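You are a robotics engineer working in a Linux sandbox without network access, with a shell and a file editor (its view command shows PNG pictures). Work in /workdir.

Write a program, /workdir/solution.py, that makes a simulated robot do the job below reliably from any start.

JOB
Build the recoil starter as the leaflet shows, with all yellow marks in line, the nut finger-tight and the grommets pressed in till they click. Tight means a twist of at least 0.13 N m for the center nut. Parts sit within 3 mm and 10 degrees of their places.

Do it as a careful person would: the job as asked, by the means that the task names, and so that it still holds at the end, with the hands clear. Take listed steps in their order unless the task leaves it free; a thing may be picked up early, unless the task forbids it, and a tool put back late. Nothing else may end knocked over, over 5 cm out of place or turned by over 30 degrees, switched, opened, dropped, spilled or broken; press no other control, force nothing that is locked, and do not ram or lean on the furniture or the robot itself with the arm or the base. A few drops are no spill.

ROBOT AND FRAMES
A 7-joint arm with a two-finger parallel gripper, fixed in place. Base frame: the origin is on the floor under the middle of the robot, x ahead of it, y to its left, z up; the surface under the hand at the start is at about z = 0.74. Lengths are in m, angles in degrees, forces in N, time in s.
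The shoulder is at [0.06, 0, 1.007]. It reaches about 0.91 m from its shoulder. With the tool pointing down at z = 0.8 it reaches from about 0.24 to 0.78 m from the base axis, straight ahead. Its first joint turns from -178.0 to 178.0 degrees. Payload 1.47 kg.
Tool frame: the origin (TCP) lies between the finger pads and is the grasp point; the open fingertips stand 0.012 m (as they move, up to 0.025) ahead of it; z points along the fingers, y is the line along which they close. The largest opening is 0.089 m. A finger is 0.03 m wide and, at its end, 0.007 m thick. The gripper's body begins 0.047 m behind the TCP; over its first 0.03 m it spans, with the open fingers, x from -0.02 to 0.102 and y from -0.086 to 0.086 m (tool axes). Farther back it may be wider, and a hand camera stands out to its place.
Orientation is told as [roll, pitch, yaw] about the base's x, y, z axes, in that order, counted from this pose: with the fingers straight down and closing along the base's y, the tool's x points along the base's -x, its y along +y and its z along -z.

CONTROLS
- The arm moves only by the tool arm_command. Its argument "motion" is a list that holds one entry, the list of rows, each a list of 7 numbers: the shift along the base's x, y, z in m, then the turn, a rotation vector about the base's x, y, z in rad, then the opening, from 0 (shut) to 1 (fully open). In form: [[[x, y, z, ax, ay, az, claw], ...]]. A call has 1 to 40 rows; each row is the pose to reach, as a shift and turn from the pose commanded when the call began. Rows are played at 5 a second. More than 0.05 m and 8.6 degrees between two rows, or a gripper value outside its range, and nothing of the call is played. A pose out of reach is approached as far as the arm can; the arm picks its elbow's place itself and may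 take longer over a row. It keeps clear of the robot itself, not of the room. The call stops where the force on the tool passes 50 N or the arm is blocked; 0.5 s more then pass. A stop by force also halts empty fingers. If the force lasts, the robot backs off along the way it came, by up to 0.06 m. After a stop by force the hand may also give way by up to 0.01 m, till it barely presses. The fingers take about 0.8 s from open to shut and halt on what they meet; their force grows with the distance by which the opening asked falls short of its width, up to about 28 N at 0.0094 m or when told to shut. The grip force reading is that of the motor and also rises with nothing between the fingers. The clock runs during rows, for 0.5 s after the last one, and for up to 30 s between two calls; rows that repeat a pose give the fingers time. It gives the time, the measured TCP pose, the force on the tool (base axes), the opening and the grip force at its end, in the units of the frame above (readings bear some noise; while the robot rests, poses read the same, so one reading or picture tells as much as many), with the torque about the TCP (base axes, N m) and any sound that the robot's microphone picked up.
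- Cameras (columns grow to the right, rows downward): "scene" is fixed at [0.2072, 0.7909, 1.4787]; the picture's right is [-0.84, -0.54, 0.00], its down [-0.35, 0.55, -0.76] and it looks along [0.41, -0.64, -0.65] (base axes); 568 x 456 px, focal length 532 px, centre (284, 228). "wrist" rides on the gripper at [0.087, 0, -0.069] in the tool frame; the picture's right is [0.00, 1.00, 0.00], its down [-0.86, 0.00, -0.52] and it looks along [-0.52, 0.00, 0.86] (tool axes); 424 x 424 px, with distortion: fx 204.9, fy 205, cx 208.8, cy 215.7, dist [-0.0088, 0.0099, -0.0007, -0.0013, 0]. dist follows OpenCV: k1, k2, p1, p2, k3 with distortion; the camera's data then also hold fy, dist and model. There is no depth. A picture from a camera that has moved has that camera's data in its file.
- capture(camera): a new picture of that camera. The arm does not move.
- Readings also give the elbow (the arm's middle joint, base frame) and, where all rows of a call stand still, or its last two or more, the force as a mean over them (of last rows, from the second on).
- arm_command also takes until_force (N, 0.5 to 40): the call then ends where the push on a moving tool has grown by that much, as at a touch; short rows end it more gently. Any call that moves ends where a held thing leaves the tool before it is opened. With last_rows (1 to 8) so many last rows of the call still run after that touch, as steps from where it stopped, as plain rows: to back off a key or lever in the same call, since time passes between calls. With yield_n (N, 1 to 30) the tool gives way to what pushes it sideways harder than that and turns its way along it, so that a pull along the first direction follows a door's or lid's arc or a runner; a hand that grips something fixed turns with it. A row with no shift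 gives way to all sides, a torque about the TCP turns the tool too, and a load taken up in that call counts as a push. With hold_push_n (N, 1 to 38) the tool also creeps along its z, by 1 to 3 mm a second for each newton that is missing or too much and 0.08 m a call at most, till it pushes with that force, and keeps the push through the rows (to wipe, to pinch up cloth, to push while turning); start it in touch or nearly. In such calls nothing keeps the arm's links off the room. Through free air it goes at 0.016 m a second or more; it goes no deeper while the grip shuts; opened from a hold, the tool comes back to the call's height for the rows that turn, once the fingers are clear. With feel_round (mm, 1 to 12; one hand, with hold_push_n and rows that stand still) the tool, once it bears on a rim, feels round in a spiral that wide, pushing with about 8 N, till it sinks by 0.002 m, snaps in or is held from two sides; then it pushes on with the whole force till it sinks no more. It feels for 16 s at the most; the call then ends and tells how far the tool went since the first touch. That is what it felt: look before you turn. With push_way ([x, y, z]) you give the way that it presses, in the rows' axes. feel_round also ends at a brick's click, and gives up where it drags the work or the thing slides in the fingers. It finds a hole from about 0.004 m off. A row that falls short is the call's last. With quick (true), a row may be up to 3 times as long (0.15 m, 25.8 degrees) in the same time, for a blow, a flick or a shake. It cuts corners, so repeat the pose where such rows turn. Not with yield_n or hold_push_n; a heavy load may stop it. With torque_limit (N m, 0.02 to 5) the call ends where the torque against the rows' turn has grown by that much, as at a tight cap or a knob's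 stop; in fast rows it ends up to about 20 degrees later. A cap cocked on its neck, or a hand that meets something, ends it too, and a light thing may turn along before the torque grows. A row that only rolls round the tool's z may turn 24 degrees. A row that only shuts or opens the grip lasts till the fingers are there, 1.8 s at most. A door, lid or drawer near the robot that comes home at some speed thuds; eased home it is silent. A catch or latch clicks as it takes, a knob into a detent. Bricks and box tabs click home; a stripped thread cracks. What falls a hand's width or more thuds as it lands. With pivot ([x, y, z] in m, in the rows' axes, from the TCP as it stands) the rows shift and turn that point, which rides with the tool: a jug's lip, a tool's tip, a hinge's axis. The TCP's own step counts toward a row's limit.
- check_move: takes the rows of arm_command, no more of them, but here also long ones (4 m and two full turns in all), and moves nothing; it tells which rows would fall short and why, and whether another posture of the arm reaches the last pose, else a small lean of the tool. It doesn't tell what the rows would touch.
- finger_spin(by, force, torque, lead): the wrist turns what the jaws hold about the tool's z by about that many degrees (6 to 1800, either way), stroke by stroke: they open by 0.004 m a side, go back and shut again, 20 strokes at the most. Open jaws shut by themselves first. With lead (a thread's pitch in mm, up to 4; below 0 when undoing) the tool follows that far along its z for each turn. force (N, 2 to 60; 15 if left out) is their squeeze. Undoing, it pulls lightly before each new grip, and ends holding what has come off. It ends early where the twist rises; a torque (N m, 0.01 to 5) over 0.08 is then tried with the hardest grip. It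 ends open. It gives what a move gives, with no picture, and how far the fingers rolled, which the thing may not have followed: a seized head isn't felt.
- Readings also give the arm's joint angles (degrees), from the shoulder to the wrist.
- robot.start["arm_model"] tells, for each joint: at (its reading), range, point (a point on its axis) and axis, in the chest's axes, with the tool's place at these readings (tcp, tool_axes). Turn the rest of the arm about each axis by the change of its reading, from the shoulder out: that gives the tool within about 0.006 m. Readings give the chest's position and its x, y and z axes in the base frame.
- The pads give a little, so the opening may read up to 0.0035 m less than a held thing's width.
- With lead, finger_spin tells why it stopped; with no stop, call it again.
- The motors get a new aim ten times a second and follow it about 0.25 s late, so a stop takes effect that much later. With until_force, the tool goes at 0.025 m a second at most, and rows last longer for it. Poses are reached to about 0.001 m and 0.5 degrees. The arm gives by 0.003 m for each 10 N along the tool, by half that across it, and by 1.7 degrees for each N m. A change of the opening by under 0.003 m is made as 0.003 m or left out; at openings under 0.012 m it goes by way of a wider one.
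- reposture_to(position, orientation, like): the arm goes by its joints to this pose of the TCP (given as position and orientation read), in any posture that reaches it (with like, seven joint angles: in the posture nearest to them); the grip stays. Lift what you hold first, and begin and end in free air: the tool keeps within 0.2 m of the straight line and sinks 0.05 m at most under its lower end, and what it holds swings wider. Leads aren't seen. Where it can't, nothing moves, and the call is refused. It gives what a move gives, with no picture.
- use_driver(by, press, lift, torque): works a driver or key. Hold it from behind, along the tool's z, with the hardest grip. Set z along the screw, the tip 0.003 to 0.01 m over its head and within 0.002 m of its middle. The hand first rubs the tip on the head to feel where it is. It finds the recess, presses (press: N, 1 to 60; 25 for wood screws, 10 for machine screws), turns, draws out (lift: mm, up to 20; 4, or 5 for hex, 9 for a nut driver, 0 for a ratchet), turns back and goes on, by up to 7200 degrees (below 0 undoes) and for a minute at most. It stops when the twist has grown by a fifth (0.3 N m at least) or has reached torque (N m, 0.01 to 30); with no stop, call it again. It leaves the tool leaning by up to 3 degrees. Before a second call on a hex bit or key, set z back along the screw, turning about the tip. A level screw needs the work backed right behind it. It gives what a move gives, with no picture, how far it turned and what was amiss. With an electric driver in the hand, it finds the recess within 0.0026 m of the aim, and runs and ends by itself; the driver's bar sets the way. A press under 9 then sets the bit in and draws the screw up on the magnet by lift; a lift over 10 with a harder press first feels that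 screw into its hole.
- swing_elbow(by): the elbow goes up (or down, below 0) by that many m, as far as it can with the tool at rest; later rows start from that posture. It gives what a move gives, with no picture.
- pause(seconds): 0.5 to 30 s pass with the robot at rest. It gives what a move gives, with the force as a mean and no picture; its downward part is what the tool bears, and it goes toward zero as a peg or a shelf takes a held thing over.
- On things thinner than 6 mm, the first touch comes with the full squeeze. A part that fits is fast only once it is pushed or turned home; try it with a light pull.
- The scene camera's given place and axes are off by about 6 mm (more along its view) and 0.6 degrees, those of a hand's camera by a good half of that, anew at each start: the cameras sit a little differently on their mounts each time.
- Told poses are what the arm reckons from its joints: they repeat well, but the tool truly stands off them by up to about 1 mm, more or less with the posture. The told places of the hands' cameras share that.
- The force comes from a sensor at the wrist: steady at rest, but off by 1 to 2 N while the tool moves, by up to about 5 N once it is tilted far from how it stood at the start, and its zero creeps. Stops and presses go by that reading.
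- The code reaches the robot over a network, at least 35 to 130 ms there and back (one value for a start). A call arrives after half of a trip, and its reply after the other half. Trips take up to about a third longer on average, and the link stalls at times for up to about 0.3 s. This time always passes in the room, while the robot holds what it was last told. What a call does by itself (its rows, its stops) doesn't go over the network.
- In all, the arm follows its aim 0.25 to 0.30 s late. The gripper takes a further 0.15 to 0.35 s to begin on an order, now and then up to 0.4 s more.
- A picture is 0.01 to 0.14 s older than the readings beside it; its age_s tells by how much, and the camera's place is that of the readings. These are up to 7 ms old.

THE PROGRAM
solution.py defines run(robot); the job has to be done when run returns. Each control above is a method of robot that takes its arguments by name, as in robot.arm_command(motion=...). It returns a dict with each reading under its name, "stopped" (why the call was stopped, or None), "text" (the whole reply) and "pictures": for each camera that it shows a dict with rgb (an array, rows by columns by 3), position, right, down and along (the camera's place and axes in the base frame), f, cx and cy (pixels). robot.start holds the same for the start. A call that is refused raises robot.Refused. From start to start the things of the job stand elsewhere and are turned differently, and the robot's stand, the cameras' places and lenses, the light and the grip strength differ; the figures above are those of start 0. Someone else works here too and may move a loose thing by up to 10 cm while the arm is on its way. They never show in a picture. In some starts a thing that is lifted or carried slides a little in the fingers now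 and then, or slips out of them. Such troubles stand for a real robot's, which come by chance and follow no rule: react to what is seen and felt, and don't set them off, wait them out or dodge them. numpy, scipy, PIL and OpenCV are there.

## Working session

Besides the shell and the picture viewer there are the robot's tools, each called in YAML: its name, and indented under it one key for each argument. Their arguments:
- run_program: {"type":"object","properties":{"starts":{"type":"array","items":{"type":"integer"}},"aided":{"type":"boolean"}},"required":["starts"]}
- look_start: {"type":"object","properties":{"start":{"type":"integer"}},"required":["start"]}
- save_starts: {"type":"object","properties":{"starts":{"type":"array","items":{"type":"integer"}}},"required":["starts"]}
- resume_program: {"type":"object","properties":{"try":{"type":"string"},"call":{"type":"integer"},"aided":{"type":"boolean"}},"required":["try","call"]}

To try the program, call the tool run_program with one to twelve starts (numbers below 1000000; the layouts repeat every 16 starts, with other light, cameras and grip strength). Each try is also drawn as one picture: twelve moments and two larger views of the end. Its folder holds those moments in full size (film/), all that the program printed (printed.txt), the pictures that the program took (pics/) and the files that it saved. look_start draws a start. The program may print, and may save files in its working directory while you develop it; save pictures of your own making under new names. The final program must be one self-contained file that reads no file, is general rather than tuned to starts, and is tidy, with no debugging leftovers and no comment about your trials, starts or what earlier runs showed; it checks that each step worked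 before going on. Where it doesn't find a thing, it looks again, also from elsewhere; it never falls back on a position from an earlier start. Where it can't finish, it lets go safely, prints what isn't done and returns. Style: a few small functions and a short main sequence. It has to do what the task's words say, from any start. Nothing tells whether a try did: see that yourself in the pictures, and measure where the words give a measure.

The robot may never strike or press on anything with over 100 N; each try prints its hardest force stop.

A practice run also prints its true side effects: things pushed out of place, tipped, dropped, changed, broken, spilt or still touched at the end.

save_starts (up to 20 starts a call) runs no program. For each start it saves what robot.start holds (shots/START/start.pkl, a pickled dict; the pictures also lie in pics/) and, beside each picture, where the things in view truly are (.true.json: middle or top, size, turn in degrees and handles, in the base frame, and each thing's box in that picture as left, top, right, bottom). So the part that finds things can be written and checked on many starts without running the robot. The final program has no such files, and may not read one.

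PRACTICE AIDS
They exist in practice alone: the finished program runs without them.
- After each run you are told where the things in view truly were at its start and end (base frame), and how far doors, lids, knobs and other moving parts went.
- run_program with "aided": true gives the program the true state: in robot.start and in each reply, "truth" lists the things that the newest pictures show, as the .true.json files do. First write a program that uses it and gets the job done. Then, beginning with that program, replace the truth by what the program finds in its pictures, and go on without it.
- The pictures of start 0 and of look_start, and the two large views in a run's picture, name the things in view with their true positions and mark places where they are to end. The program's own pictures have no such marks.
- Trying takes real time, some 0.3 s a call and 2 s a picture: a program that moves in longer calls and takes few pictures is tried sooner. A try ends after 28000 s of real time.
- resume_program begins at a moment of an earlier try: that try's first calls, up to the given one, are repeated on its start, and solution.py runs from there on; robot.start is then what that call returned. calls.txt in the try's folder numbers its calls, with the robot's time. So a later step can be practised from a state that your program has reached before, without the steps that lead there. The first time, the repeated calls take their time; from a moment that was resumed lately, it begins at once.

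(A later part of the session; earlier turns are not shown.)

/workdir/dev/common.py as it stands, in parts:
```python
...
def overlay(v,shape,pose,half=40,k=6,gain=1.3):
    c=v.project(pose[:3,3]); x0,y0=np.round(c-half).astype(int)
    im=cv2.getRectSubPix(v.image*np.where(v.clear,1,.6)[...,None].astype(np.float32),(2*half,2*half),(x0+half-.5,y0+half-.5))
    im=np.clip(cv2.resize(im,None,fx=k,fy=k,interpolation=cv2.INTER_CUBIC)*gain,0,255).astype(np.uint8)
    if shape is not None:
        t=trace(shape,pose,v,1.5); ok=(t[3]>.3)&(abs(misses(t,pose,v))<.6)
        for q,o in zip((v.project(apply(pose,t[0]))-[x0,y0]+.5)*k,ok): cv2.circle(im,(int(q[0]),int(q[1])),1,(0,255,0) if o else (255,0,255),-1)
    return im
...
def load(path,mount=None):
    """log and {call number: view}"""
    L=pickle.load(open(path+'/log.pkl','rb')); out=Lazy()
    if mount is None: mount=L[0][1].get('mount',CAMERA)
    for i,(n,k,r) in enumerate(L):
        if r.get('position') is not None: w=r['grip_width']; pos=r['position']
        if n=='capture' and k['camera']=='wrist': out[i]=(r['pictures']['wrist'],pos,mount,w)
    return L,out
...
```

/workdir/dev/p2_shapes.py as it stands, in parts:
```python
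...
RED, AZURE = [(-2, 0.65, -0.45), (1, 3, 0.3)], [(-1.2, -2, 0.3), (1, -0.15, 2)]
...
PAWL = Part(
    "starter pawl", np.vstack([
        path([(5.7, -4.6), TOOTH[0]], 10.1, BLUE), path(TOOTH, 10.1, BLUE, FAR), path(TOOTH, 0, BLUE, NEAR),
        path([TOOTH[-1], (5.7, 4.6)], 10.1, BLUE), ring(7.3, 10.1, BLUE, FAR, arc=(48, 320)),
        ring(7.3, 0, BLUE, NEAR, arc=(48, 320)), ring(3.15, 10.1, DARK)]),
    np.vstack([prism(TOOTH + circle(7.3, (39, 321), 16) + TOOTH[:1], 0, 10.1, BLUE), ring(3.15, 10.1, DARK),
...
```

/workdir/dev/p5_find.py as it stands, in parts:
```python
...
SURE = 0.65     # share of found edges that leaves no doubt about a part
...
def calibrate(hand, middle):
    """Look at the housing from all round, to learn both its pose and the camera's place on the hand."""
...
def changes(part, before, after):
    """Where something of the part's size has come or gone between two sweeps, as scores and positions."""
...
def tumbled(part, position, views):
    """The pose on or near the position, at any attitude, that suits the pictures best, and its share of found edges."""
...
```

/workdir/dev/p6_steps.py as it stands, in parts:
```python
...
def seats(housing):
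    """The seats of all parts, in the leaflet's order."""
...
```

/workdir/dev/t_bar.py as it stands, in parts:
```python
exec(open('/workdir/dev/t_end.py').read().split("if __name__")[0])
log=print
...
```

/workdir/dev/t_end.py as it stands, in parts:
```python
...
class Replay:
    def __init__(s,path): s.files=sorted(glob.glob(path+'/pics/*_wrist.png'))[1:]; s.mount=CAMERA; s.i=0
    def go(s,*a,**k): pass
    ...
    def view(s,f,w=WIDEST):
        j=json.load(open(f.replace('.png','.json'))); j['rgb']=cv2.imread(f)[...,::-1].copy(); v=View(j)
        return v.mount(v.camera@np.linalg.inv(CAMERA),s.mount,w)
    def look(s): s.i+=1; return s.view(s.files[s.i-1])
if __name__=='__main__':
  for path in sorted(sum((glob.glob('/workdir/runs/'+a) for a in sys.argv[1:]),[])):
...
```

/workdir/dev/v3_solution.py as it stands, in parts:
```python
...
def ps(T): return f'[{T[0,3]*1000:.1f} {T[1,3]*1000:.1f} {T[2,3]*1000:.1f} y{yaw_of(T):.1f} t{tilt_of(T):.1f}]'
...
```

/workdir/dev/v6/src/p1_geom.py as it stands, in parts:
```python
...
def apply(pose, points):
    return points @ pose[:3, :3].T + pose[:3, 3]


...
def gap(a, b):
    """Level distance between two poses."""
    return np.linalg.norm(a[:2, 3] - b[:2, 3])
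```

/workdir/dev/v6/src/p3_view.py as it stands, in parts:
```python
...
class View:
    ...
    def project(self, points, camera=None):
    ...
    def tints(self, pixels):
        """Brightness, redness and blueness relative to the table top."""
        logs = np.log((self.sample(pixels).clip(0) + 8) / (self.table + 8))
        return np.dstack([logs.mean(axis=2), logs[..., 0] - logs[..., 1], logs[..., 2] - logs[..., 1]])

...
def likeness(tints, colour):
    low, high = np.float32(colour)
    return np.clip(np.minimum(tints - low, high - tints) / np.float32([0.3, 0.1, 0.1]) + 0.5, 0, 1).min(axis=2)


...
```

run_program:
  starts: [200,201,202,203,204,205,206,207,208,209,211,213]

```text
start 200: the program ran to its end; ended at 734 s after 363 calls; force stops 0; side effects: none; picture: runs/032_start200/film.png
truly, at the start (base frame, m): spring cassette middle [0.735, 0.049, 0.75], turned -82.0 degrees; rope pulley middle [0.681, 0.435, 0.752], turned -104.0 degrees; starter pawl middle [0.63, 0.038, 0.745], turned -113.0 degrees; starter pawl middle [0.597, -0.047, 0.745], turned -95.0 degrees; starter pawl middle [0.676, -0.112, 0.745], turned -61.0 degrees; friction spring middle [0.555, 0.5, 0.752], turned -90.0 degrees; pawl retainer middle [0.78, -0.062, 0.745], turned -123.0 degrees; copper washer middle [0.554, 0.447, 0.757], turned -88.0 degrees; center nut middle [0.558, 0.407, 0.754], turned -96.0 degrees; mounting grommet middle [0.535, 0.005, 0.755], turned -90.0 degrees; mounting grommet middle [0.535, -0.045, 0.755], turned -90.0 degrees; mounting grommet middle [0.535, -0.095, 0.755], turned -90.0 degrees
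truly, at the end (base frame, m): rope pulley middle [0.641, 0.2, 0.775], turned -89.0 degrees; starter pawl middle [0.652, 0.244, 0.782], turned 62.0 degrees; starter pawl middle [0.598, 0.187, 0.782], turned -178.0 degrees; starter pawl middle [0.673, 0.168, 0.782], turned -58.0 degrees; pawl retainer middle [0.641, 0.2, 0.795], turned -100.0 degrees; copper washer middle [0.64, 0.199, 0.801], turned -67.0 degrees; center nut middle [0.64, 0.2, 0.808], turned -145.0 degrees; mounting grommet middle [0.732, 0.2, 0.777], turned -87.0 degrees; mounting grommet middle [0.594, 0.279, 0.777], turned -54.0 degrees; mounting grommet middle [0.594, 0.12, 0.777], turned -65.0 degrees; leaflet middle [0.914, 0.25, 0.873], turned -87.0 degrees
The recoil starter is built.

start 201: the program ran to its end; ended at 879 s after 393 calls; force stops 0; side effects: none; picture: runs/032_start201/film.png
truly, at the start (base frame, m): spring cassette middle [0.731, -0.004, 0.75], turned -104.0 degrees; rope pulley middle [0.73, 0.436, 0.752], turned -122.0 degrees; starter pawl middle [0.504, 0.107, 0.745], turned -65.0 degrees; starter pawl middle [0.617, -0.059, 0.745], turned -92.0 degrees; starter pawl middle [0.648, -0.139, 0.745], turned -110.0 degrees; friction spring middle [0.555, 0.5, 0.752], turned -90.0 degrees; pawl retainer middle [0.792, -0.124, 0.745], turned -105.0 degrees; copper washer middle [0.554, 0.448, 0.757], turned -88.0 degrees; center nut middle [0.557, 0.408, 0.754], turned -88.0 degrees; mounting grommet middle [0.535, 0.005, 0.755], turned -90.0 degrees; mounting grommet middle [0.535, -0.045, 0.755], turned -90.0 degrees; mounting grommet middle [0.535, -0.095, 0.755], turned -90.0 degrees
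truly, at the end (base frame, m): rope pulley middle [0.641, 0.2, 0.775], turned -90.0 degrees; starter pawl middle [0.653, 0.244, 0.782], turned 60.0 degrees; starter pawl middle [0.597, 0.189, 0.782], turned -179.0 degrees; starter pawl middle [0.672, 0.168, 0.782], turned -59.0 degrees; pawl retainer middle [0.641, 0.2, 0.795], turned -77.0 degrees; copper washer middle [0.641, 0.2, 0.801], turned -67.0 degrees; center nut middle [0.64, 0.2, 0.808], turned 153.0 degrees; mounting grommet middle [0.732, 0.2, 0.777], turned -86.0 degrees; mounting grommet middle [0.594, 0.279, 0.777], turned -53.0 degrees; mounting grommet middle [0.594, 0.12, 0.777], turned -65.0 degrees; leaflet middle [0.974, 0.213, 0.873], turned -86.0 degrees
spring cassette: the spring cassette is not where it was seen
The recoil starter is built.

start 202: the program ran to its end; ended at 4335 s after 1375 calls; force stops 0; side effects: none; picture: runs/032_start202/film.png
truly, at the start (base frame, m): spring cassette middle [0.72, 0.022, 0.75], turned -87.0 degrees; rope pulley middle [0.787, 0.414, 0.752], turned -113.0 degrees; starter pawl middle [0.618, 0.06, 0.745], turned -93.0 degrees; starter pawl middle [0.621, -0.007, 0.745], turned -110.0 degrees; starter pawl middle [0.608, -0.14, 0.745], turned -92.0 degrees; friction spring middle [0.555, 0.5, 0.752], turned -90.0 degrees; pawl retainer middle [0.74, -0.092, 0.745], turned -93.0 degrees; copper washer middle [0.557, 0.445, 0.757], turned -90.0 degrees; center nut middle [0.552, 0.404, 0.754], turned -95.0 degrees; mounting grommet middle [0.535, 0.005, 0.755], turned -90.0 degrees; mounting grommet middle [0.535, -0.045, 0.755], turned -90.0 degrees; mounting grommet middle [0.535, -0.095, 0.755], turned -90.0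 degrees
truly, at the end (base frame, m): rope pulley middle [0.64, 0.2, 0.775], turned -91.0 degrees; starter pawl middle [0.672, 0.167, 0.782], turned -60.0 degrees; starter pawl middle [0.597, 0.189, 0.782], turned 179.0 degrees; starter pawl middle [0.57, -0.132, 0.758], turned -33.0 degrees; friction spring middle [0.555, 0.5, 0.752], turned -90.0 degrees; pawl retainer middle [0.74, -0.092, 0.745], turned -93.0 degrees; copper washer middle [0.557, 0.445, 0.757], turned -90.0 degrees; center nut middle [0.552, 0.404, 0.754], turned -95.0 degrees; mounting grommet middle [0.535, 0.005, 0.755], turned -90.0 degrees; mounting grommet middle [0.535, -0.045, 0.755], turned -90.0 degrees; mounting grommet middle [0.535, -0.095, 0.755], turned -90.0 degrees; leaflet middle [0.913, 0.094, 0.873], turned -87.0 degrees
starter pawl: the arm stopped in row 5: the held thing left the tool; the commanded pose is now the measured one
starter pawl: no loose starter pawl was found
starter pawl: no loose starter pawl was found
starter pawl: no loose starter pawl was found
starter pawl: no loose starter pawl was found
starter pawl: no loose starter pawl was found
starter pawl: no loose starter pawl was found
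starter pawl: no loose starter pawl was found
starter pawl: no loose starter pawl was found
starter pawl: no loose starter pawl was found
Stopped because the starter pawl could not be fitted. Not fitted: starter pawl, friction spring, pawl retainer, copper washer, center nut, mounting grommet, mounting grommet, mounting grommet.

start 203: the program ran to its end; ended at 944 s after 441 calls; force stops 0; side effects: none; picture: runs/032_start203/film.png
truly, at the start (base frame, m): spring cassette middle [0.714, 0.031, 0.75], turned -89.0 degrees; rope pulley middle [0.679, 0.415, 0.752], turned -97.0 degrees; starter pawl middle [0.59, 0.05, 0.745], turned -107.0 degrees; starter pawl middle [0.618, -0.021, 0.745], turned -70.0 degrees; starter pawl middle [0.603, -0.098, 0.745], turned -63.0 degrees; friction spring middle [0.555, 0.5, 0.752], turned -90.0 degrees; pawl retainer middle [0.718, -0.075, 0.745], turned -75.0 degrees; copper washer middle [0.555, 0.445, 0.757], turned -90.0 degrees; center nut middle [0.555, 0.39, 0.754], turned -90.0 degrees; mounting grommet middle [0.535, 0.005, 0.755], turned -90.0 degrees; mounting grommet middle [0.535, -0.045, 0.755], turned -90.0 degrees; mounting grommet middle [0.535, -0.095, 0.755], turned -90.0 degrees
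truly, at the end (base frame, m): rope pulley middle [0.641, 0.199, 0.775], turned -90.0 degrees; starter pawl middle [0.653, 0.243, 0.782], turned 61.0 degrees; starter pawl middle [0.597, 0.188, 0.782], turned 180.0 degrees; starter pawl middle [0.672, 0.167, 0.782], turned -60.0 degrees; pawl retainer middle [0.641, 0.2, 0.795], turned -55.0 degrees; copper washer middle [0.64, 0.2, 0.801], turned -70.0 degrees; center nut middle [0.64, 0.2, 0.808], turned -91.0 degrees; mounting grommet middle [0.594, 0.279, 0.777], turned -76.0 degrees; mounting grommet middle [0.594, 0.12, 0.777], turned -64.0 degrees; mounting grommet middle [0.732, 0.2, 0.777], turned -59.0 degrees; leaflet middle [0.917, 0.106, 0.873], turned -82.0 degrees
center nut: the arm stopped in row 10: the held thing left the tool; the commanded pose is now the measured one
center nut: the center nut can't be gripped as it lies
The recoil starter is built.

start 204: the program ran to its end; ended at 858 s after 396 calls; force stops 0; side effects: none; picture: runs/032_start204/film.png
truly, at the start (base frame, m): spring cassette middle [0.738, -0.004, 0.75], turned -107.0 degrees; rope pulley middle [0.768, 0.408, 0.752], turned -78.0 degrees; starter pawl middle [0.658, 0.024, 0.745], turned -111.0 degrees; starter pawl middle [0.643, -0.03, 0.745], turned -94.0 degrees; starter pawl middle [0.647, -0.141, 0.745], turned -75.0 degrees; friction spring middle [0.555, 0.5, 0.752], turned -90.0 degrees; pawl retainer middle [0.734, -0.13, 0.745], turned -101.0 degrees; copper washer middle [0.555, 0.445, 0.757], turned -90.0 degrees; center nut middle [0.556, 0.406, 0.754], turned -86.0 degrees; mounting grommet middle [0.535, 0.005, 0.755], turned -90.0 degrees; mounting grommet middle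 [0.535, -0.045, 0.755], turned -90.0 degrees; mounting grommet middle [0.535, -0.095, 0.755], turned -90.0 degrees
truly, at the end (base frame, m): rope pulley middle [0.641, 0.2, 0.775], turned -91.0 degrees; starter pawl middle [0.672, 0.168, 0.782], turned -60.0 degrees; starter pawl middle [0.598, 0.189, 0.782], turned -180.0 degrees; starter pawl middle [0.654, 0.243, 0.782], turned 58.0 degrees; pawl retainer middle [0.64, 0.199, 0.795], turned -3.0 degrees; copper washer middle [0.641, 0.2, 0.801], turned -70.0 degrees; center nut middle [0.64, 0.2, 0.808], turned 153.0 degrees; mounting grommet middle [0.594, 0.12, 0.777], turned -90.0 degrees; mounting grommet middle [0.594, 0.279, 0.777], turned -45.0 degrees; mounting grommet middle [0.732, 0.2, 0.777], turned -59.0 degrees; leaflet middle [0.938, 0.082, 0.873], turned -79.0 degrees
spring cassette: the spring cassette is not where it was seen
The recoil starter is built.

start 205: the program ran to its end; ended at 729 s after 358 calls; force stops 0; side effects: none; picture: runs/032_start205/film.png
truly, at the start (base frame, m): spring cassette middle [0.717, 0.013, 0.75], turned -57.0 degrees; rope pulley middle [0.703, 0.439, 0.752], turned -73.0 degrees; starter pawl middle [0.594, 0.061, 0.745], turned -89.0 degrees; starter pawl middle [0.631, -0.029, 0.745], turned -117.0 degrees; starter pawl middle [0.595, -0.143, 0.745], turned -74.0 degrees; friction spring middle [0.555, 0.5, 0.752], turned -90.0 degrees; pawl retainer middle [0.725, -0.099, 0.745], turned -78.0 degrees; copper washer middle [0.559, 0.443, 0.757], turned -94.0 degrees; center nut middle [0.555, 0.39, 0.754], turned -90.0 degrees; mounting grommet middle [0.535, 0.005, 0.755], turned -90.0 degrees; mounting grommet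 middle [0.535, -0.045, 0.755], turned -90.0 degrees; mounting grommet middle [0.535, -0.095, 0.755], turned -90.0 degrees
truly, at the end (base frame, m): rope pulley middle [0.64, 0.2, 0.775], turned -90.0 degrees; starter pawl middle [0.653, 0.244, 0.782], turned 60.0 degrees; starter pawl middle [0.597, 0.189, 0.782], turned -179.0 degrees; starter pawl middle [0.672, 0.168, 0.782], turned -59.0 degrees; pawl retainer middle [0.641, 0.2, 0.795], turned 20.0 degrees; copper washer middle [0.641, 0.2, 0.801], turned -79.0 degrees; center nut middle [0.64, 0.2, 0.808], turned -86.0 degrees; mounting grommet middle [0.732, 0.2, 0.777], turned -87.0 degrees; mounting grommet middle [0.594, 0.279, 0.777], turned -54.0 degrees; mounting grommet middle [0.594, 0.12, 0.777], turned -65.0 degrees; leaflet middle [0.909, 0.101, 0.873], turned -88.0 degrees
The recoil starter is built.

start 206: the program ran to its end; ended at 776 s after 361 calls; force stops 0; side effects: none; picture: runs/032_start206/film.png
truly, at the start (base frame, m): spring cassette middle [0.721, 0.026, 0.75], turned -82.0 degrees; rope pulley middle [0.707, 0.409, 0.752], turned -64.0 degrees; starter pawl middle [0.611, -0.008, 0.745], turned -70.0 degrees; starter pawl middle [0.563, 0.064, 0.745], turned -105.0 degrees; starter pawl middle [0.595, -0.116, 0.745], turned -108.0 degrees; friction spring middle [0.555, 0.5, 0.752], turned -90.0 degrees; pawl retainer middle [0.727, -0.091, 0.745], turned -127.0 degrees; copper washer middle [0.553, 0.447, 0.757], turned -97.0 degrees; center nut middle [0.555, 0.39, 0.754], turned -90.0 degrees; mounting grommet middle [0.535, 0.005, 0.755], turned -90.0 degrees; mounting grommet middle [0.535, -0.045, 0.755], turned -90.0 degrees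; mounting grommet middle [0.535, -0.095, 0.755], turned -90.0 degrees
truly, at the end (base frame, m): rope pulley middle [0.641, 0.2, 0.775], turned -90.0 degrees; starter pawl middle [0.598, 0.188, 0.782], turned -179.0 degrees; starter pawl middle [0.653, 0.243, 0.782], turned 61.0 degrees; starter pawl middle [0.672, 0.168, 0.782], turned -57.0 degrees; pawl retainer middle [0.641, 0.2, 0.795], turned -39.0 degrees; copper washer middle [0.641, 0.2, 0.801], turned -78.0 degrees; center nut middle [0.64, 0.2, 0.808], turned 154.0 degrees; mounting grommet middle [0.732, 0.2, 0.777], turned -86.0 degrees; mounting grommet middle [0.594, 0.279, 0.777], turned -54.0 degrees; mounting grommet middle [0.594, 0.12, 0.777], turned -65.0 degrees; leaflet middle [0.952, 0.274, 0.873], turned -83.0 degrees
The recoil starter is built.

start 207: the program ran to its end; ended at 1263 s after 587 calls; force stops 0; side effects: none; picture: runs/032_start207/film.png
truly, at the start (base frame, m): spring cassette middle [0.712, 0.003, 0.75], turned -79.0 degrees; rope pulley middle [0.698, 0.415, 0.752], turned -112.0 degrees; starter pawl middle [0.524, 0.068, 0.745], turned -96.0 degrees; starter pawl middle [0.639, 0.031, 0.745], turned -110.0 degrees; starter pawl middle [0.655, -0.055, 0.745], turned -85.0 degrees; friction spring middle [0.555, 0.5, 0.752], turned -90.0 degrees; pawl retainer middle [0.717, -0.14, 0.745], turned -87.0 degrees; copper washer middle [0.558, 0.458, 0.753], turned -94.0 degrees; center nut middle [0.555, 0.39, 0.754], turned -90.0 degrees; mounting grommet middle [0.535, 0.005, 0.755], turned -90.0 degrees; mounting grommet middle [0.535, -0.045, 0.755], turned -90.0 degrees; mounting grommet middle [0.535, -0.095, 0.755], turned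 -90.0 degrees
truly, at the end (base frame, m): rope pulley middle [0.641, 0.2, 0.775], turned -91.0 degrees; starter pawl middle [0.653, 0.243, 0.782], turned 63.0 degrees; starter pawl middle [0.672, 0.168, 0.782], turned -58.0 degrees; starter pawl middle [0.597, 0.189, 0.782], turned -179.0 degrees; pawl retainer middle [0.641, 0.2, 0.795], turned -96.0 degrees; copper washer middle [0.64, 0.2, 0.801], turned -156.0 degrees; center nut middle [0.64, 0.2, 0.808], turned -87.0 degrees; mounting grommet middle [0.594, 0.279, 0.777], turned 140.0 degrees; mounting grommet middle [0.732, 0.2, 0.777], turned -64.0 degrees; mounting grommet middle [0.594, 0.12, 0.777], turned -64.0 degrees; leaflet middle [0.934, 0.197, 0.873], turned -86.0 degrees
friction spring: the arm stopped in row 15: the held thing left the tool; the commanded pose is now the measured one
friction spring: the friction spring can't be gripped as it lies
mounting grommet: the arm stopped in row 6: the held thing left the tool; the commanded pose is now the measured one
The recoil starter is built.

start 208: the program ran to its end; ended at 738 s after 364 calls; force stops 0; side effects: none; picture: runs/032_start208/film.png
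truly, at the start (base frame, m): spring cassette middle [0.74, 0.005, 0.75], turned -104.0 degrees; rope pulley middle [0.721, 0.456, 0.752], turned -55.0 degrees; starter pawl middle [0.539, 0.073, 0.745], turned -95.0 degrees; starter pawl middle [0.609, 0.044, 0.745], turned -89.0 degrees; starter pawl middle [0.648, -0.001, 0.745], turned -78.0 degrees; friction spring middle [0.557, 0.501, 0.752], turned -97.0 degrees; pawl retainer middle [0.826, -0.107, 0.745], turned -121.0 degrees; copper washer middle [0.555, 0.445, 0.757], turned -90.0 degrees; center nut middle [0.555, 0.39, 0.754], turned -90.0 degrees; mounting grommet middle [0.535, 0.005, 0.755], turned -90.0 degrees; mounting grommet middle [0.535, -0.045, 0.755], turned -90.0 degrees; mounting grommet middle [0.535, -0.095, 0.755], turned -90.0 degrees
truly, at the end (base frame, m): rope pulley middle [0.641, 0.2, 0.775], turned -89.0 degrees; starter pawl middle [0.653, 0.244, 0.782], turned 61.0 degrees; starter pawl middle [0.672, 0.169, 0.782], turned -59.0 degrees; starter pawl middle [0.597, 0.189, 0.782], turned -179.0 degrees; pawl retainer middle [0.641, 0.2, 0.795], turned -82.0 degrees; copper washer middle [0.64, 0.2, 0.801], turned -70.0 degrees; center nut middle [0.64, 0.2, 0.808], turned -83.0 degrees; mounting grommet middle [0.594, 0.28, 0.777], turned -75.0 degrees; mounting grommet middle [0.594, 0.12, 0.777], turned -67.0 degrees; mounting grommet middle [0.732, 0.2, 0.777], turned -58.0 degrees; leaflet middle [0.947, 0.233, 0.873], turned -89.0 degrees
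The recoil starter is built.

start 209: the program ran to its end; ended at 1713 s after 676 calls; force stops 0; side effects: none; picture: runs/032_start209/film.png
truly, at the start (base frame, m): spring cassette middle [0.712, 0.004, 0.75], turned -106.0 degrees; rope pulley middle [0.673, 0.443, 0.752], turned -87.0 degrees; starter pawl middle [0.616, 0.02, 0.745], turned -78.0 degrees; starter pawl middle [0.619, -0.045, 0.745], turned -111.0 degrees; starter pawl middle [0.629, -0.113, 0.745], turned -77.0 degrees; friction spring middle [0.555, 0.5, 0.752], turned -90.0 degrees; pawl retainer middle [0.765, -0.128, 0.745], turned -86.0 degrees; copper washer middle [0.555, 0.445, 0.757], turned -90.0 degrees; center nut middle [0.555, 0.39, 0.754], turned -85.0 degrees; mounting grommet middle [0.535, 0.005, 0.755], turned -90.0 degrees; mounting grommet middle [0.535, -0.045, 0.755], turned -90.0 degrees; mounting grommet middle [0.535, -0.095, 0.755], turned -90.0 degrees
truly, at the end (base frame, m): rope pulley middle [0.64, 0.2, 0.775], turned -91.0 degrees; starter pawl middle [0.671, 0.168, 0.782], turned -59.0 degrees; starter pawl middle [0.596, 0.189, 0.782], turned 180.0 degrees; starter pawl middle [0.653, 0.243, 0.782], turned 59.0 degrees; pawl retainer middle [0.641, 0.2, 0.795], turned -97.0 degrees; copper washer middle [0.64, 0.199, 0.801], turned -70.0 degrees; center nut middle [0.64, 0.2, 0.808], turned 149.0 degrees; mounting grommet middle [0.594, 0.279, 0.777], turned -75.0 degrees; mounting grommet middle [0.594, 0.12, 0.777], turned -68.0 degrees; mounting grommet middle [0.732, 0.2, 0.777], turned -64.0 degrees; leaflet middle [0.966, 0.182, 0.873], turned -84.0 degrees
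spring cassette: the arm stopped in row 4: the held thing left the tool; the commanded pose is now the measured one
starter pawl: the arm stopped in row 7: the held thing left the tool; the commanded pose is now the measured one
starter pawl: the starter pawl was missed
starter pawl: something is in the way of the fingers at the starter pawl
starter pawl: something is in the way of the fingers at the starter pawl
starter pawl: the arm stopped in row 16: the held thing left the tool; the commanded pose is now the measured one
center nut: the arm stopped in row 5: the held thing left the tool; the commanded pose is now the measured one
The recoil starter is built.

start 211: the program ran to its end; ended at 1179 s after 491 calls; force stops 0; side effects: none; picture: runs/032_start211/film.png
truly, at the start (base frame, m): spring cassette middle [0.74, -0.005, 0.75], turned -96.0 degrees; rope pulley middle [0.707, 0.442, 0.752], turned -85.0 degrees; starter pawl middle [0.65, 0.05, 0.745], turned -74.0 degrees; starter pawl middle [0.621, -0.019, 0.745], turned -98.0 degrees; starter pawl middle [0.618, -0.123, 0.745], turned -107.0 degrees; friction spring middle [0.555, 0.5, 0.752], turned -90.0 degrees; pawl retainer middle [0.773, -0.101, 0.745], turned -84.0 degrees; copper washer middle [0.555, 0.445, 0.757], turned -90.0 degrees; center nut middle [0.558, 0.402, 0.754], turned -85.0 degrees; mounting grommet middle [0.535, 0.005, 0.755], turned -90.0 degrees; mounting grommet middle [0.535, -0.045, 0.755], turned -90.0 degrees; mounting grommet middle [0.535, -0.095, 0.755], turned -90.0 degrees
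truly, at the end (base frame, m): rope pulley middle [0.641, 0.2, 0.775], turned -89.0 degrees; starter pawl middle [0.652, 0.243, 0.782], turned 62.0 degrees; starter pawl middle [0.597, 0.188, 0.782], turned -177.0 degrees; starter pawl middle [0.672, 0.168, 0.782], turned -57.0 degrees; pawl retainer middle [0.641, 0.199, 0.795], turned -23.0 degrees; copper washer middle [0.64, 0.2, 0.801], turned -70.0 degrees; center nut middle [0.64, 0.2, 0.808], turned -88.0 degrees; mounting grommet middle [0.594, 0.279, 0.777], turned -76.0 degrees; mounting grommet middle [0.594, 0.12, 0.777], turned -68.0 degrees; mounting grommet middle [0.732, 0.2, 0.777], turned -58.0 degrees; leaflet middle [0.933, 0.212, 0.873], turned -97.0 degrees
starter pawl: the arm stopped in row 5: the held thing left the tool; the commanded pose is now the measured one
center nut: the center nut did not come tight
The recoil starter is built.

start 213: the program ran to its end; ended at 739 s after 357 calls; force stops 0; side effects: none; picture: runs/032_start213/film.png
truly, at the start (base frame, m): spring cassette middle [0.748, 0.043, 0.75], turned -61.0 degrees; rope pulley middle [0.687, 0.446, 0.752], turned -82.0 degrees; starter pawl middle [0.639, 0.021, 0.745], turned -67.0 degrees; starter pawl middle [0.655, -0.047, 0.745], turned -103.0 degrees; starter pawl middle [0.68, -0.135, 0.745], turned -65.0 degrees; friction spring middle [0.555, 0.5, 0.752], turned -90.0 degrees; pawl retainer middle [0.77, -0.132, 0.745], turned -93.0 degrees; copper washer middle [0.555, 0.445, 0.757], turned -90.0 degrees; center nut middle [0.555, 0.39, 0.754], turned -90.0 degrees; mounting grommet middle [0.535, 0.005, 0.755], turned -90.0 degrees; mounting grommet middle [0.535,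 -0.045, 0.755], turned -90.0 degrees; mounting grommet middle [0.535, -0.095, 0.755], turned -90.0 degrees
truly, at the end (base frame, m): rope pulley middle [0.64, 0.2, 0.775], turned -89.0 degrees; starter pawl middle [0.652, 0.244, 0.782], turned 61.0 degrees; starter pawl middle [0.597, 0.188, 0.782], turned -179.0 degrees; starter pawl middle [0.672, 0.168, 0.782], turned -59.0 degrees; pawl retainer middle [0.641, 0.2, 0.795], turned -54.0 degrees; copper washer middle [0.64, 0.2, 0.801], turned -86.0 degrees; center nut middle [0.64, 0.2, 0.808], turned -88.0 degrees; mounting grommet middle [0.594, 0.279, 0.777], turned -76.0 degrees; mounting grommet middle [0.732, 0.2, 0.777], turned -68.0 degrees; mounting grommet middle [0.594, 0.12, 0.777], turned -65.0 degrees; leaflet middle [0.936, 0.212, 0.873], turned -84.0 degrees
The recoil starter is built.
```

```bash
cd /workdir && wc -l solution.py && cmp solution.py runs/032_start213/solution.py && echo same-as-run && mkdir -p dev/v7/src && cp solution.py dev/v7/solution_tidy.py && cp dev/p[0-9]_*.py dev/v7/src/; ls runs | tail -14; ls runs/032_start202/pics | grep png | head -120 | tr '\n' ' '; ls -la --time-style=full-iso runs/032_*/film.png
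```

```text
1342 solution.py
same-as-run
030_start192
031_start171
032_start200
032_start201
032_start202
032_start203
032_start204
032_start205
032_start206
032_start207
032_start208
032_start209
032_start211
032_start213
000_scene.png 000_wrist.png 004_wrist.png 006_wrist.png 009_wrist.png 011_wrist.png 014_wrist.png 016_wrist.png 019_wrist.png 021_wrist.png 023_wrist.png 026_wrist.png 028_wrist.png 035_wrist.png 037_wrist.png 040_wrist.png 042_wrist.png 045_wrist.png 049_wrist.png 054_wrist.png 058_wrist.png 064_wrist.png 067_wrist.png 069_wrist.png 071_wrist.png 074_wrist.png 076_wrist.png 079_wrist.png 082_wrist.png 087_wrist.png 091_wrist.png 097_wrist.png 099_wrist.png 1001_wrist.png 1003_wrist.png 1005_wrist.png 1007_wrist.png 1009_wrist.png 1011_wrist.png 1013_wrist.png 1015_wrist.png 1017_wrist.png 1019_wrist.png 1021_wrist.png 1023_wrist.png 1025_wrist.png 1027_wrist.png 1029_wrist.png 102_wrist.png 1031_wrist.png 1033_wrist.png 1035_wrist.png 1037_wrist.png 1039_wrist.png 1041_wrist.png 1043_wrist.png 1045_wrist.png 1047_wrist.png 1049_wrist.png 104_wrist.png 1051_wrist.png 1053_wrist.png 1055_wrist.png 1057_wrist.png 1059_wrist.png 1061_wrist.png 1063_wrist.png 1069_wrist.png 106_wrist.png 1071_wrist.png 1073_wrist.png 1075_wrist.png 1077_wrist.png 1079_wrist.png 1081_wrist.png 1083_wrist.png 1085_wrist.png 1087_wrist.png 1089_wrist.png 108_wrist.png 1091_wrist.png 1093_wrist.png 1095_wrist.png 1097_wrist.png 1099_wrist.png 1102_wrist.png 1104_wrist.png 1106_wrist.png 1108_wrist.png 1110_wrist.png 1112_wrist.png 1114_wrist.png 1116_wrist.png 1118_wrist.png 111_wrist.png 1120_wrist.png 1122_wrist.png 1124_wrist.png 1126_wrist.png 1128_wrist.png 1130_wrist.png 1132_wrist.png 1134_wrist.png 1136_wrist.png 1138_wrist.png 1140_wrist.png 1142_wrist.png 1144_wrist.png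 1146_wrist.png 1148_wrist.png 114_wrist.png 1150_wrist.png 1152_wrist.png 1154_wrist.png 1156_wrist.png 1161_wrist.png 1163_wrist.png 1165_wrist.png 1167_wrist.png 1169_wrist.png -rw-r--r-- 1 agent agent 1327970 1970-01-01 00:00:00.000000000 +0000 runs/032_start200/film.png
-rw-r--r-- 1 agent agent 1323486 1970-01-01 00:00:00.000000000 +0000 runs/032_start201/film.png
-rw-r--r-- 1 agent agent 1377791 1970-01-01 00:00:00.000000000 +0000 runs/032_start202/film.png
-rw-r--r-- 1 agent agent 1299070 1970-01-01 00:00:00.000000000 +0000 runs/032_start203/film.png
-rw-r--r-- 1 agent agent 1290861 1970-01-01 00:00:00.000000000 +0000 runs/032_start204/film.png
-rw-r--r-- 1 agent agent 1320873 1970-01-01 00:00:00.000000000 +0000 runs/032_start205/film.png
-rw-r--r-- 1 agent agent 1305133 1970-01-01 00:00:00.000000000 +0000 runs/032_start206/film.png
-rw-r--r-- 1 agent agent 1309604 1970-01-01 00:00:00.000000000 +0000 runs/032_start207/film.png
-rw-r--r-- 1 agent agent 1359182 1970-01-01 00:00:00.000000000 +0000 runs/032_start208/film.png
-rw-r--r-- 1 agent agent 1311372 1970-01-01 00:00:00.000000000 +0000 runs/032_start209/film.png
-rw-r--r-- 1 agent agent 1332876 1970-01-01 00:00:00.000000000 +0000 runs/032_start211/film.png
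-rw-r--r-- 1 agent agent 1328888 1970-01-01 00:00:00.000000000 +0000 runs/032_start213/film.png
```

View /workdir/runs/032_start202/film.png

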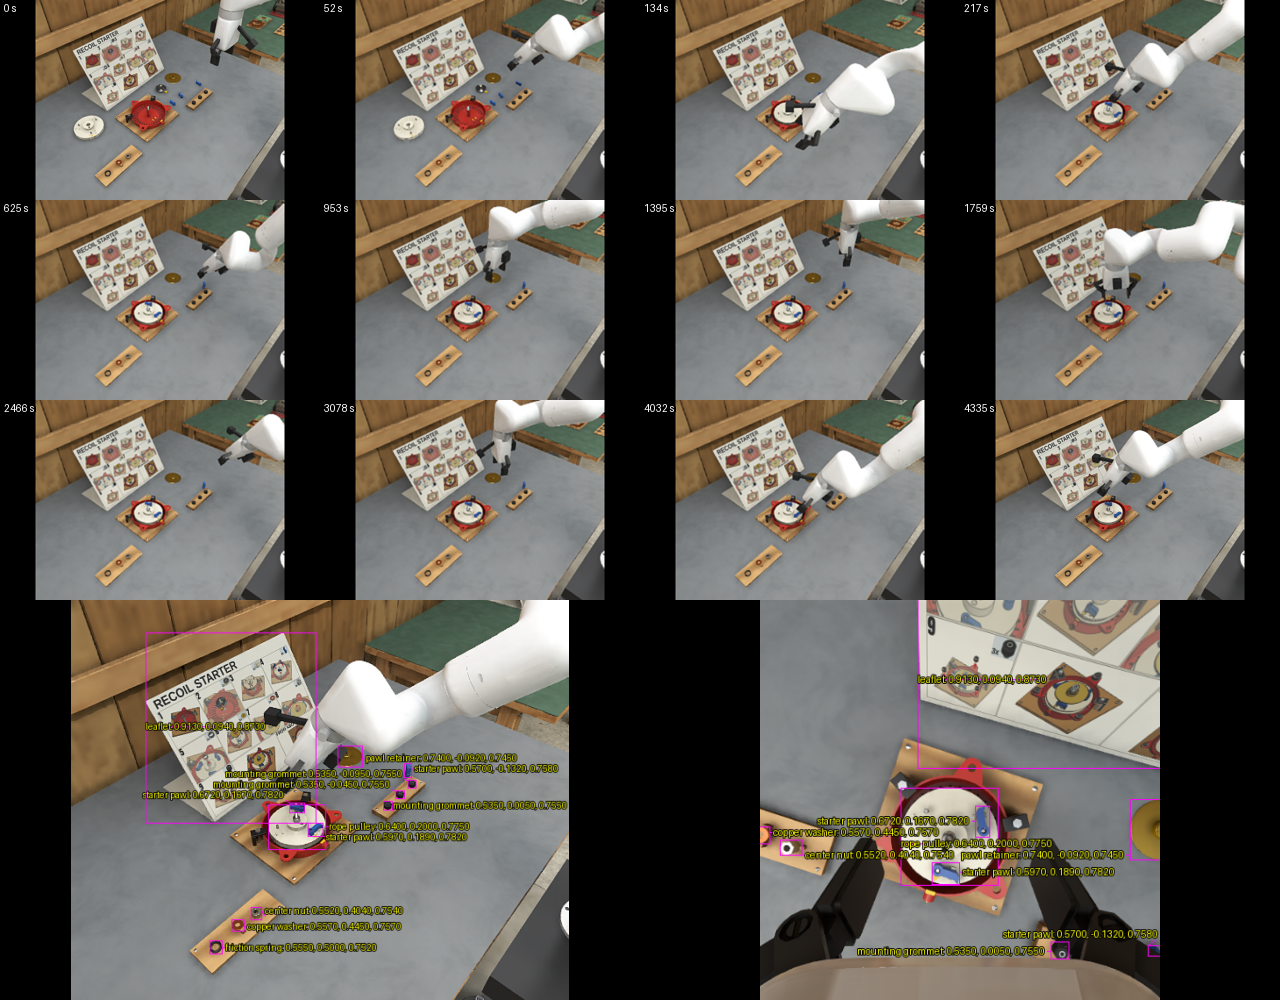

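```bash
cd /workdir && python3 - <<'E'
import json,glob,re,numpy as np
F=sorted(glob.glob('runs/032_start202/pics/*_wrist.json'),key=lambda f:int(re.findall(r'(\d+)_wrist',f)[0]))
for f in F[34:135]:
    j=json.load(open(f)); P=np.array(j['position']); A=np.array(j['along']); g=P+A*(0.755-P[2])/A[2]
    print(f[-14:-11].strip('/'),np.round(P*1000).astype(int),'->',np.round(g[:2]*1000).astype(int),end=' | ')
E
```

```text
106 [ 603  -48 1049] -> [618 -50] | 108 [ 536 -264 1049] -> [ 550 -271] | 111 [612  -2 955] -> [612  -3] | 114 [693 -33 869] -> [629  -9] | 119 [692 -33 840] -> [644 -16] | 123 [596 114 897] -> [597 200] | 128 [594 114 909] -> [597 206] | 131 [597 200 974] -> [598 200] | 133 [ 458  370 1050] -> [471 381] | 135 [ 576  176 1050] -> [589 182] | 137 [ 603  -48 1050] -> [617 -49] | 139 [ 536 -264 1050] -> [ 550 -272] | 142 [607 189 956] -> [607 189] | 144 [608  58 955] -> [608  57] | 148 [694  57 869] -> [625  60] | 152 [694  56 839] -> [643  59] | 156 [738 202 897] -> [663 162] | 162 [738 204 908] -> [658 159] | 165 [662 162 975] -> [662 161] | 167 [ 459  371 1049] -> [469 380] | 169 [ 575  176 1050] -> [588 181] | 171 [ 603  -49 1050] -> [618 -49] | 173 [ 537 -264 1049] -> [ 549 -272] | 176 [606 188 955] -> [607 187] | 178 [ 600 -138  955] -> [ 599 -138] | 181 [ 685 -144  868] -> [ 617 -140] | 186 [ 685 -144  840] -> [ 634 -141] | 193 [664 237 975] -> [663 237] | 196 [ 458  371 1050] -> [470 380] | 198 [ 576  176 1049] -> [588 182] | 200 [ 603  -48 1050] -> [618 -50] | 202 [ 536 -264 1050] -> [ 549 -271] | 205 [ 611 -141  945] -> [ 610 -140] | 207 [ 638 -236  918] -> [ 611 -146] | 209 [ 706 -165  919] -> [ 615 -142] | 211 [680 -68 919] -> [ 613 -137] | 214 [622  -8 945] -> [621  -8] | 216 [670 -96 918] -> [625 -14] | 218 [722  -9 918] -> [628  -8] | 220 [673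  78 918] -> [625  -3] | 223 [619  58 945] -> [618  58] | 225 [679 -23 918] -> [622  53] | 227 [719  68 918] -> [624  58] | 229 [660 149 918] -> [621  63] | 232 [601 186 974] -> [600 185] | 234 [676 120 948] -> [592 193] | 236 [696 218 948] -> [589 181] | 238 [620 283 948] -> [599 173] | 241 [ 577 -132  945] -> [ 577 -133] | 243 [ 604 -230  918] -> [ 579 -138] | 245 [ 674 -157  918] -> [ 582 -133] | 247 [647 -61 918] -> [ 580 -130] | 253 [614  31 999] -> [614  31] | 255 [670 -53 972] -> [600  52] | 257 [714  36 972] -> [588  29] | 259 [660 121 972] -> [603   9] | 262 [601 212 944] -> [600 212] | 264 [679 150 918] -> [606 208] | 266 [694 250 919] -> [606 214] | 268 [615 312 918] -> [602 218] | 271 [ 655  144 1005] -> [654 145] | 273 [724  73 978] -> [635 166] | 275 [752 169 979] -> [627 138] | 277 [682 242 978] -> [647 116] | 280 [ 599 -140  955] -> [ 598 -140] | 282 [609 187 955] -> [608 186] | 284 [669 179 954] -> [668 178] | 286 [688 203 955] -> [688 203] | 288 [ 574 -118  956] -> [ 575 -118] | 290 [611 155 955] -> [610 155] | 292 [ 458  370 1050] -> [470 381] | 294 [ 575  177 1050] -> [590 181] | 296 [ 603  -49 1050] -> [617 -49] | 298 [ 536 -265 1050] -> [ 550 -272] | 300 [607 188 955] -> [607 187] | 302 [671 161 955] -> [670 160] | 304 [ 575 -120  955] -> [ 575 -120] | 307 [689 203 955] -> [688 202] | 309 [ 513 -174 1050] -> [ 527 -180] | 311 [ 541   59 1050] -> [555  61] | 313 [ 475  249 1049] -> [489 256] | 315 [ 309  414 1050] -> [317 426] | 317 [606 195 955] -> [606 196] | 319 [675 171 955] -> [675 171] | 321 [ 572 -119  955] -> [ 571 -120] | 323 [ 168  553 1050] -> [171 567] | 325 [ 432  425 1050] -> [441 436] | 327 [ 576  229 1050] -> [590 234] | 329 [ 622  -59 1050] -> [637 -61] | 332 [ 487 -370 1050] -> [ 497 -380] | 334 [667 179 955] -> [667 179] | 336 [ 565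 -144  954] -> [ 564 -144] | 338 [686 204 955] -> [685 204] | 340 [664 237 975] -> [663 237] | 342 [ 459  370 1049] -> [470 381] | 344 [ 575  177 1049] -> [590 182] | 346 [ 603  -48 1049] -> [617 -50] | 348 [ 537 -264 1050] -> [ 549 -272] | 350 [ 610 -140  945] -> [ 610 -140] | 353 [ 637 -237  918] -> [ 612 -145] | 355 [ 707 -164  918] -> [ 614 -141] | 
```

```bash
cd /workdir && cat > dev/t_202.py <<'E'
exec(open('/workdir/dev/t_end.py').read().split("if __name__")[0])
import re
P_='/workdir/runs/032_start202'
h=Replay(P_); h.files=sorted(h.files,key=lambda f:int(re.findall(r'(\d+)_wrist',f)[0]))
H=calibrate(h,np.array([.64,.2,.751])); pickle.dump((h.mount,H),open('/workdir/dev/c202.pkl','wb'))
V=lambda n:h.view(f'{P_}/pics/{n:03d}_wrist.png')
log=print
before=[V(n) for n in (102,104,106,108)]; after=[V(n) for n in (196,198,200,202)]
found=changes(PAWL,before,after); print([(round(s,2),np.round(p*1000).astype(int).tolist()) for s,p in found])
views=[V(n) for n in (241,243,245,247)]
pos=[p for s,p in found if np.linalg.norm(p[:2]-[.575,-.132])<.02][0]
pose,share=tumbled(PAWL,pos,views); print(ps(pose),share,apply(pose,PAWL.middle))
pose2,share=tumbled(PAWL,apply(pose,PAWL.middle),views); print(ps(pose2),share,apply(pose2,PAWL.middle))
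pose3,share=tumbled(PAWL,np.array([.57,-.132,.758]),views); print(ps(pose3),share,apply(pose3,PAWL.middle))
cv2.imwrite('/workdir/dev/o.png',np.vstack([np.hstack([overlay(v,PAWL.body,q,36,5) for v in views]) for q in (pose,pose3)])[...,::-1])
E
python3 dev/t_202.py
```

```text
[(0.72, [673, 164, 781]), (0.7, [622, -8, 745]), (0.7, [619, 58, 745]), (0.67, [610, -142, 745]), (0.66, [601, 187, 775]), (0.64, [577, -133, 745]), (0.46, [614, 31, 799]), (0.33, [691, 184, 757]), (0.32, [601, 214, 745])]
  sides [(91, 0.42, 0.41), (89, 0.27, 0.23)]
[573.5 -127.1 747.1 y-75.2 t91.3] 0.40852617709822237 [ 0.57100006 -0.13182731  0.75804068]
  sides [(91, 0.41, 0.42), (88, 0.27, 0.24)]
[573.7 -127.2 747.1 y-83.3 t91.3] 0.4129152560899261 [ 0.57113016 -0.13187359  0.75804763]
  sides [(91, 0.4, 0.42), (88, 0.28, 0.24)]
[573.4 -127.1 747.2 y-73.8 t91.4] 0.4177253218999518 [ 0.57097765 -0.13181992  0.75807219]
```

View /workdir/dev/o.png

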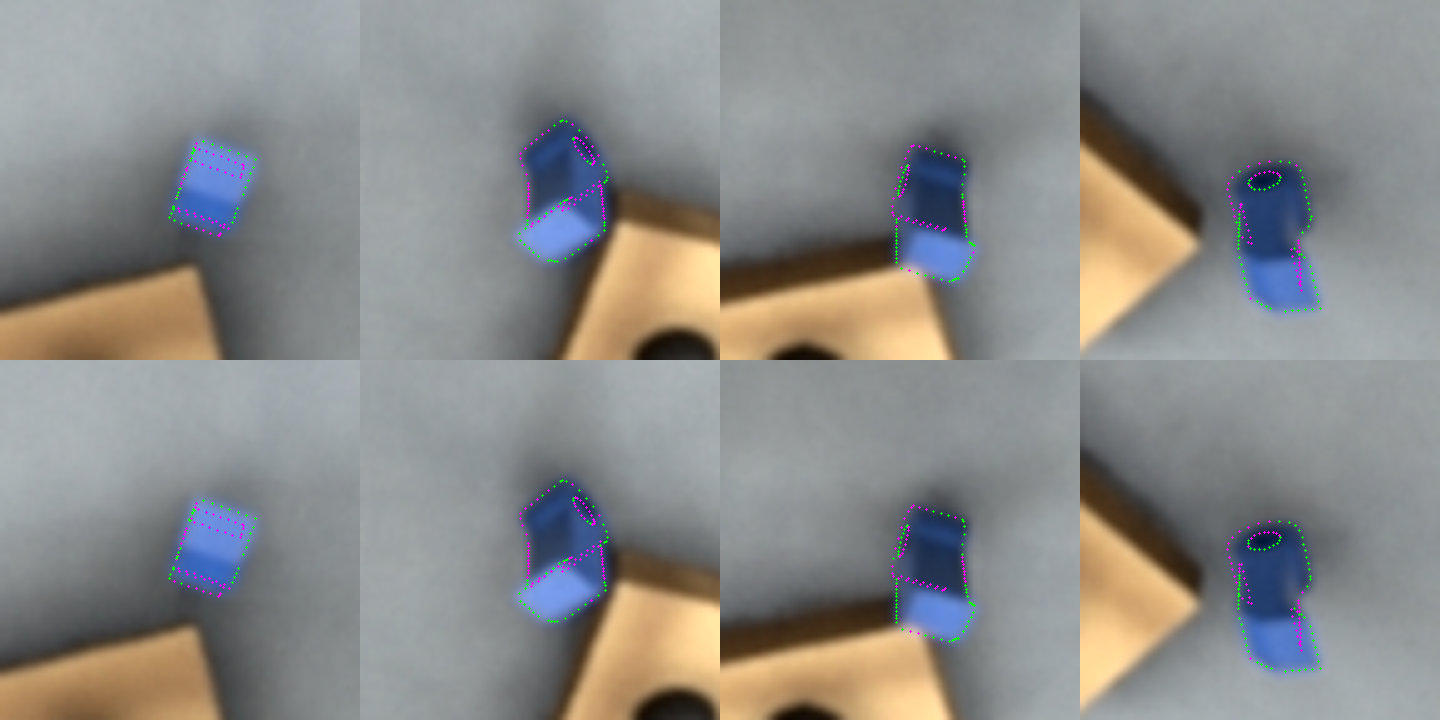

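```bash
cd /workdir && cat > dev/t_202b.py <<'E'
exec(open('/workdir/dev/t_end.py').read().split("if __name__")[0])
import re
P_='/workdir/runs/'+sys.argv[1]; lo,hi=int(sys.argv[2]),int(sys.argv[3])
num=lambda f:int(re.findall(r'(\d+)_wrist',f)[0])
h=Replay(P_); h.files=sorted(sorted(glob.glob(P_+'/pics/*_wrist.png'),key=num)[1:],key=num)
H=calibrate(h,np.array([.64,.2,.751])); S=seats(H)
J=[json.load(open(f.replace('.png','.json'))) for f in h.files]
tgt=np.array([np.array(j['position'])+.2*np.array(j['along']) for j in J])
k=0
while k<len(J)-3:
    if lo<=num(h.files[k])<=hi and np.ptp(tgt[k:k+4],axis=0).max()<.004 and J[k]['along'][2]<-.95 and J[k+1]['along'][2]>-.9:
        views=[h.view(f) for f in h.files[k:k+4]]; pos=tgt[k:k+4].mean(axis=0)
        pose,share=tumbled(PAWL,pos,views)
        if share<SURE: pose,share=max((pose,share),tumbled(PAWL,apply(pose,PAWL.middle),views),key=lambda f:f[1])
        m=apply(pose,PAWL.middle)
        blue=[round(float(likeness(v.tints(v.project(m[None])),AZURE).max()),2) for v in views]
        print(num(h.files[k]),np.round(pos*1000).astype(int),ps(pose),'mid',np.round(m*1000).astype(int),'share',round(share,2),'blue',blue,'to seats',[(round(gap(pose,s.place)*1000),round(1000*np.linalg.norm(m-apply(s.place,PAWL.middle)))) for s in S[2:4]],flush=True)
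        k+=4
    else: k+=1
E
(timeout 540 python3 dev/t_202b.py 032_start202 200 600 > /tmp/a.txt 2>&1 & timeout 540 python3 dev/t_202b.py 032_start209 120 520 > /tmp/b.txt 2>&1; wait); cat /tmp/a.txt; echo; cat /tmp/b.txt; sed -n 155,175p runs/032_start202/calls.txt | paste - - -
```

```text
205 [ 610 -140  746] [572.3 -127.1 747.3 y-35.8 t90.2] mid [ 570 -132  758] share 0.37 blue [1.0, 1.0, 1.0, 1.0] to seats [(327, 322), (302, 316)]
214 [622  -8 745] [579.8 -13.7 724.7 y177.8 t73.7] mid [571  -8 731] share 0.04 blue [0.0, 0.0, 0.0, 0.0] to seats [(214, 205), (193, 209)]
223 [619  58 745] [627.6 64.1 752.8 y88.5 t91.5] mid [633  75 753] share 0.08 blue [0.0, 0.0, 0.0, 0.0] to seats [(139, 122), (103, 104)]
232 [601 185 775] [596.6 199.2 775.9 y-89.3 t7.5] mid [597 188 782] share 0.47 blue [1.0, 0.63, 1.0, 1.0] to seats [(0, 1), (76, 79)]
241 [ 577 -133  745] [573.5 -127.1 747.1 y-75.8 t91.3] mid [ 571 -132  758] share 0.41 blue [1.0, 1.0, 1.0, 1.0] to seats [(327, 322), (302, 316)]
253 [614  31 799] [577.9 5.4 827.0 y176.9 t66.8] mid [567  11 827] share 0.13 blue [0.0, 0.0, 0.0, 0.0] to seats [(195, 186), (177, 194)]
262 [601 212 745] [599.2 197.7 776.1 y-91.1 t34.9] mid [596 187 780] share 0.36 blue [1.0, 0.54, 1.0, 1.0] to seats [(3, 2), (73, 79)]
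271 [655 145 805] [662.5 162.3 776.8 y28.7 t4.8] mid [672 167 782] share 0.49 blue [1.0, 0.67, 1.0, 1.0] to seats [(75, 79), (1, 1)]
350 [ 610 -140  746] [572.4 -127.2 746.9 y-33.6 t90.1] mid [ 570 -132  758] share 0.4 blue [1.0, 1.0, 1.0, 1.0] to seats [(327, 322), (302, 316)]

202 [617  20 747] [611.6 -9.7 740.6 y-82.3 t31.5] mid [610 -21 746] share 0.02 blue [0.0, 0.0, 0.0, 0.0] to seats [(210, 213), (179, 201)]
211 [618 -46 745] [620.8 -36.9 736.5 y-8.0 t69.7] mid [630 -43 731] share 0.02 blue [0.0, 0.0, 0.0, 0.0] to seats [(238, 240), (203, 220)]
220 [614  83 757] [609.1 97.4 754.3 y-88.3 t49.4] mid [613  86 753] share 0.85 blue [1.0, 1.0, 1.0, 1.0] to seats [(103, 108), (84, 105)]
247 [613  86 753] [580.8 81.7 741.4 y-7.7 t0.9] mid [592  80 747] share 0.75 blue [1.0, 1.0, 1.0, 1.0] to seats [(119, 115), (114, 124)]
277 [591  80 747] [581.0 82.4 742.0 y-7.9 t0.7] mid [592  81 747] share 0.74 blue [1.0, 0.94, 1.0, 1.0] to seats [(118, 114), (114, 123)]
304 [592  80 746] [581.0 82.4 741.9 y-7.7 t1.2] mid [592  81 747] share 0.77 blue [1.0, 0.78, 1.0, 1.0] to seats [(118, 114), (114, 123)]
332 [ 523 -217  746] [526.9 -205.9 741.6 y-108.3 t0.7] mid [ 523 -216  747] share 0.71 blue [1.0, 1.0, 1.0, 1.0] to seats [(412, 413), (392, 413)]
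364 [ 523 -216  747] [517.8 -225.9 741.1 y-143.2 t69.8] mid [ 512 -236  744] share 0.02 blue [0.0, 0.0, 0.0, 0.0] to seats [(433, 435), (414, 436)]
373 [618  18 745] [581.0 -0.3 772.2 y93.9 t26.6] mid [581  12 772] share 0.08 blue [0.0, 0.0, 0.0, 0.0] to seats [(201, 178), (181, 181)]
381 [653  75 745] [645.6 84.5 751.7 y-56.2 t179.4] mid [652  75 747] share 0.75 blue [1.0, 0.72, 1.0, 1.0] to seats [(125, 131), (79, 101)]
413 [ 522 -216  754] [524.4 -228.1 751.8 y51.1 t178.5] mid [ 531 -219  747] share 0.71 blue [1.0, 1.0, 1.0, 1.0] to seats [(434, 415), (414, 413)]
444 [ 523 -216  766] [539.8 -239.1 741.6 y68.4 t2.0] mid [ 544 -229  747] share 0.73 blue [1.0, 1.0, 1.0, 1.0] to seats [(443, 423), (419, 418)]
155 245.0 s arm_command	156 245.0 s capture	157 247.7 s arm_command
158 249.1 s arm_command	159 250.3 s arm_command	160 252.1 s arm_command
161 253.8 s arm_command	162 257.0 s arm_command	163 257.1 s capture
164 261.1 s arm_command	165 261.2 s capture	166 263.4 s arm_command
167 263.4 s capture	168 265.7 s arm_command	169 265.7 s capture
170 267.9 s arm_command	171 268.0 s capture	172 280.6 s arm_command
173 280.7 s capture	174 283.9 s arm_command	175 283.9 s capture
```

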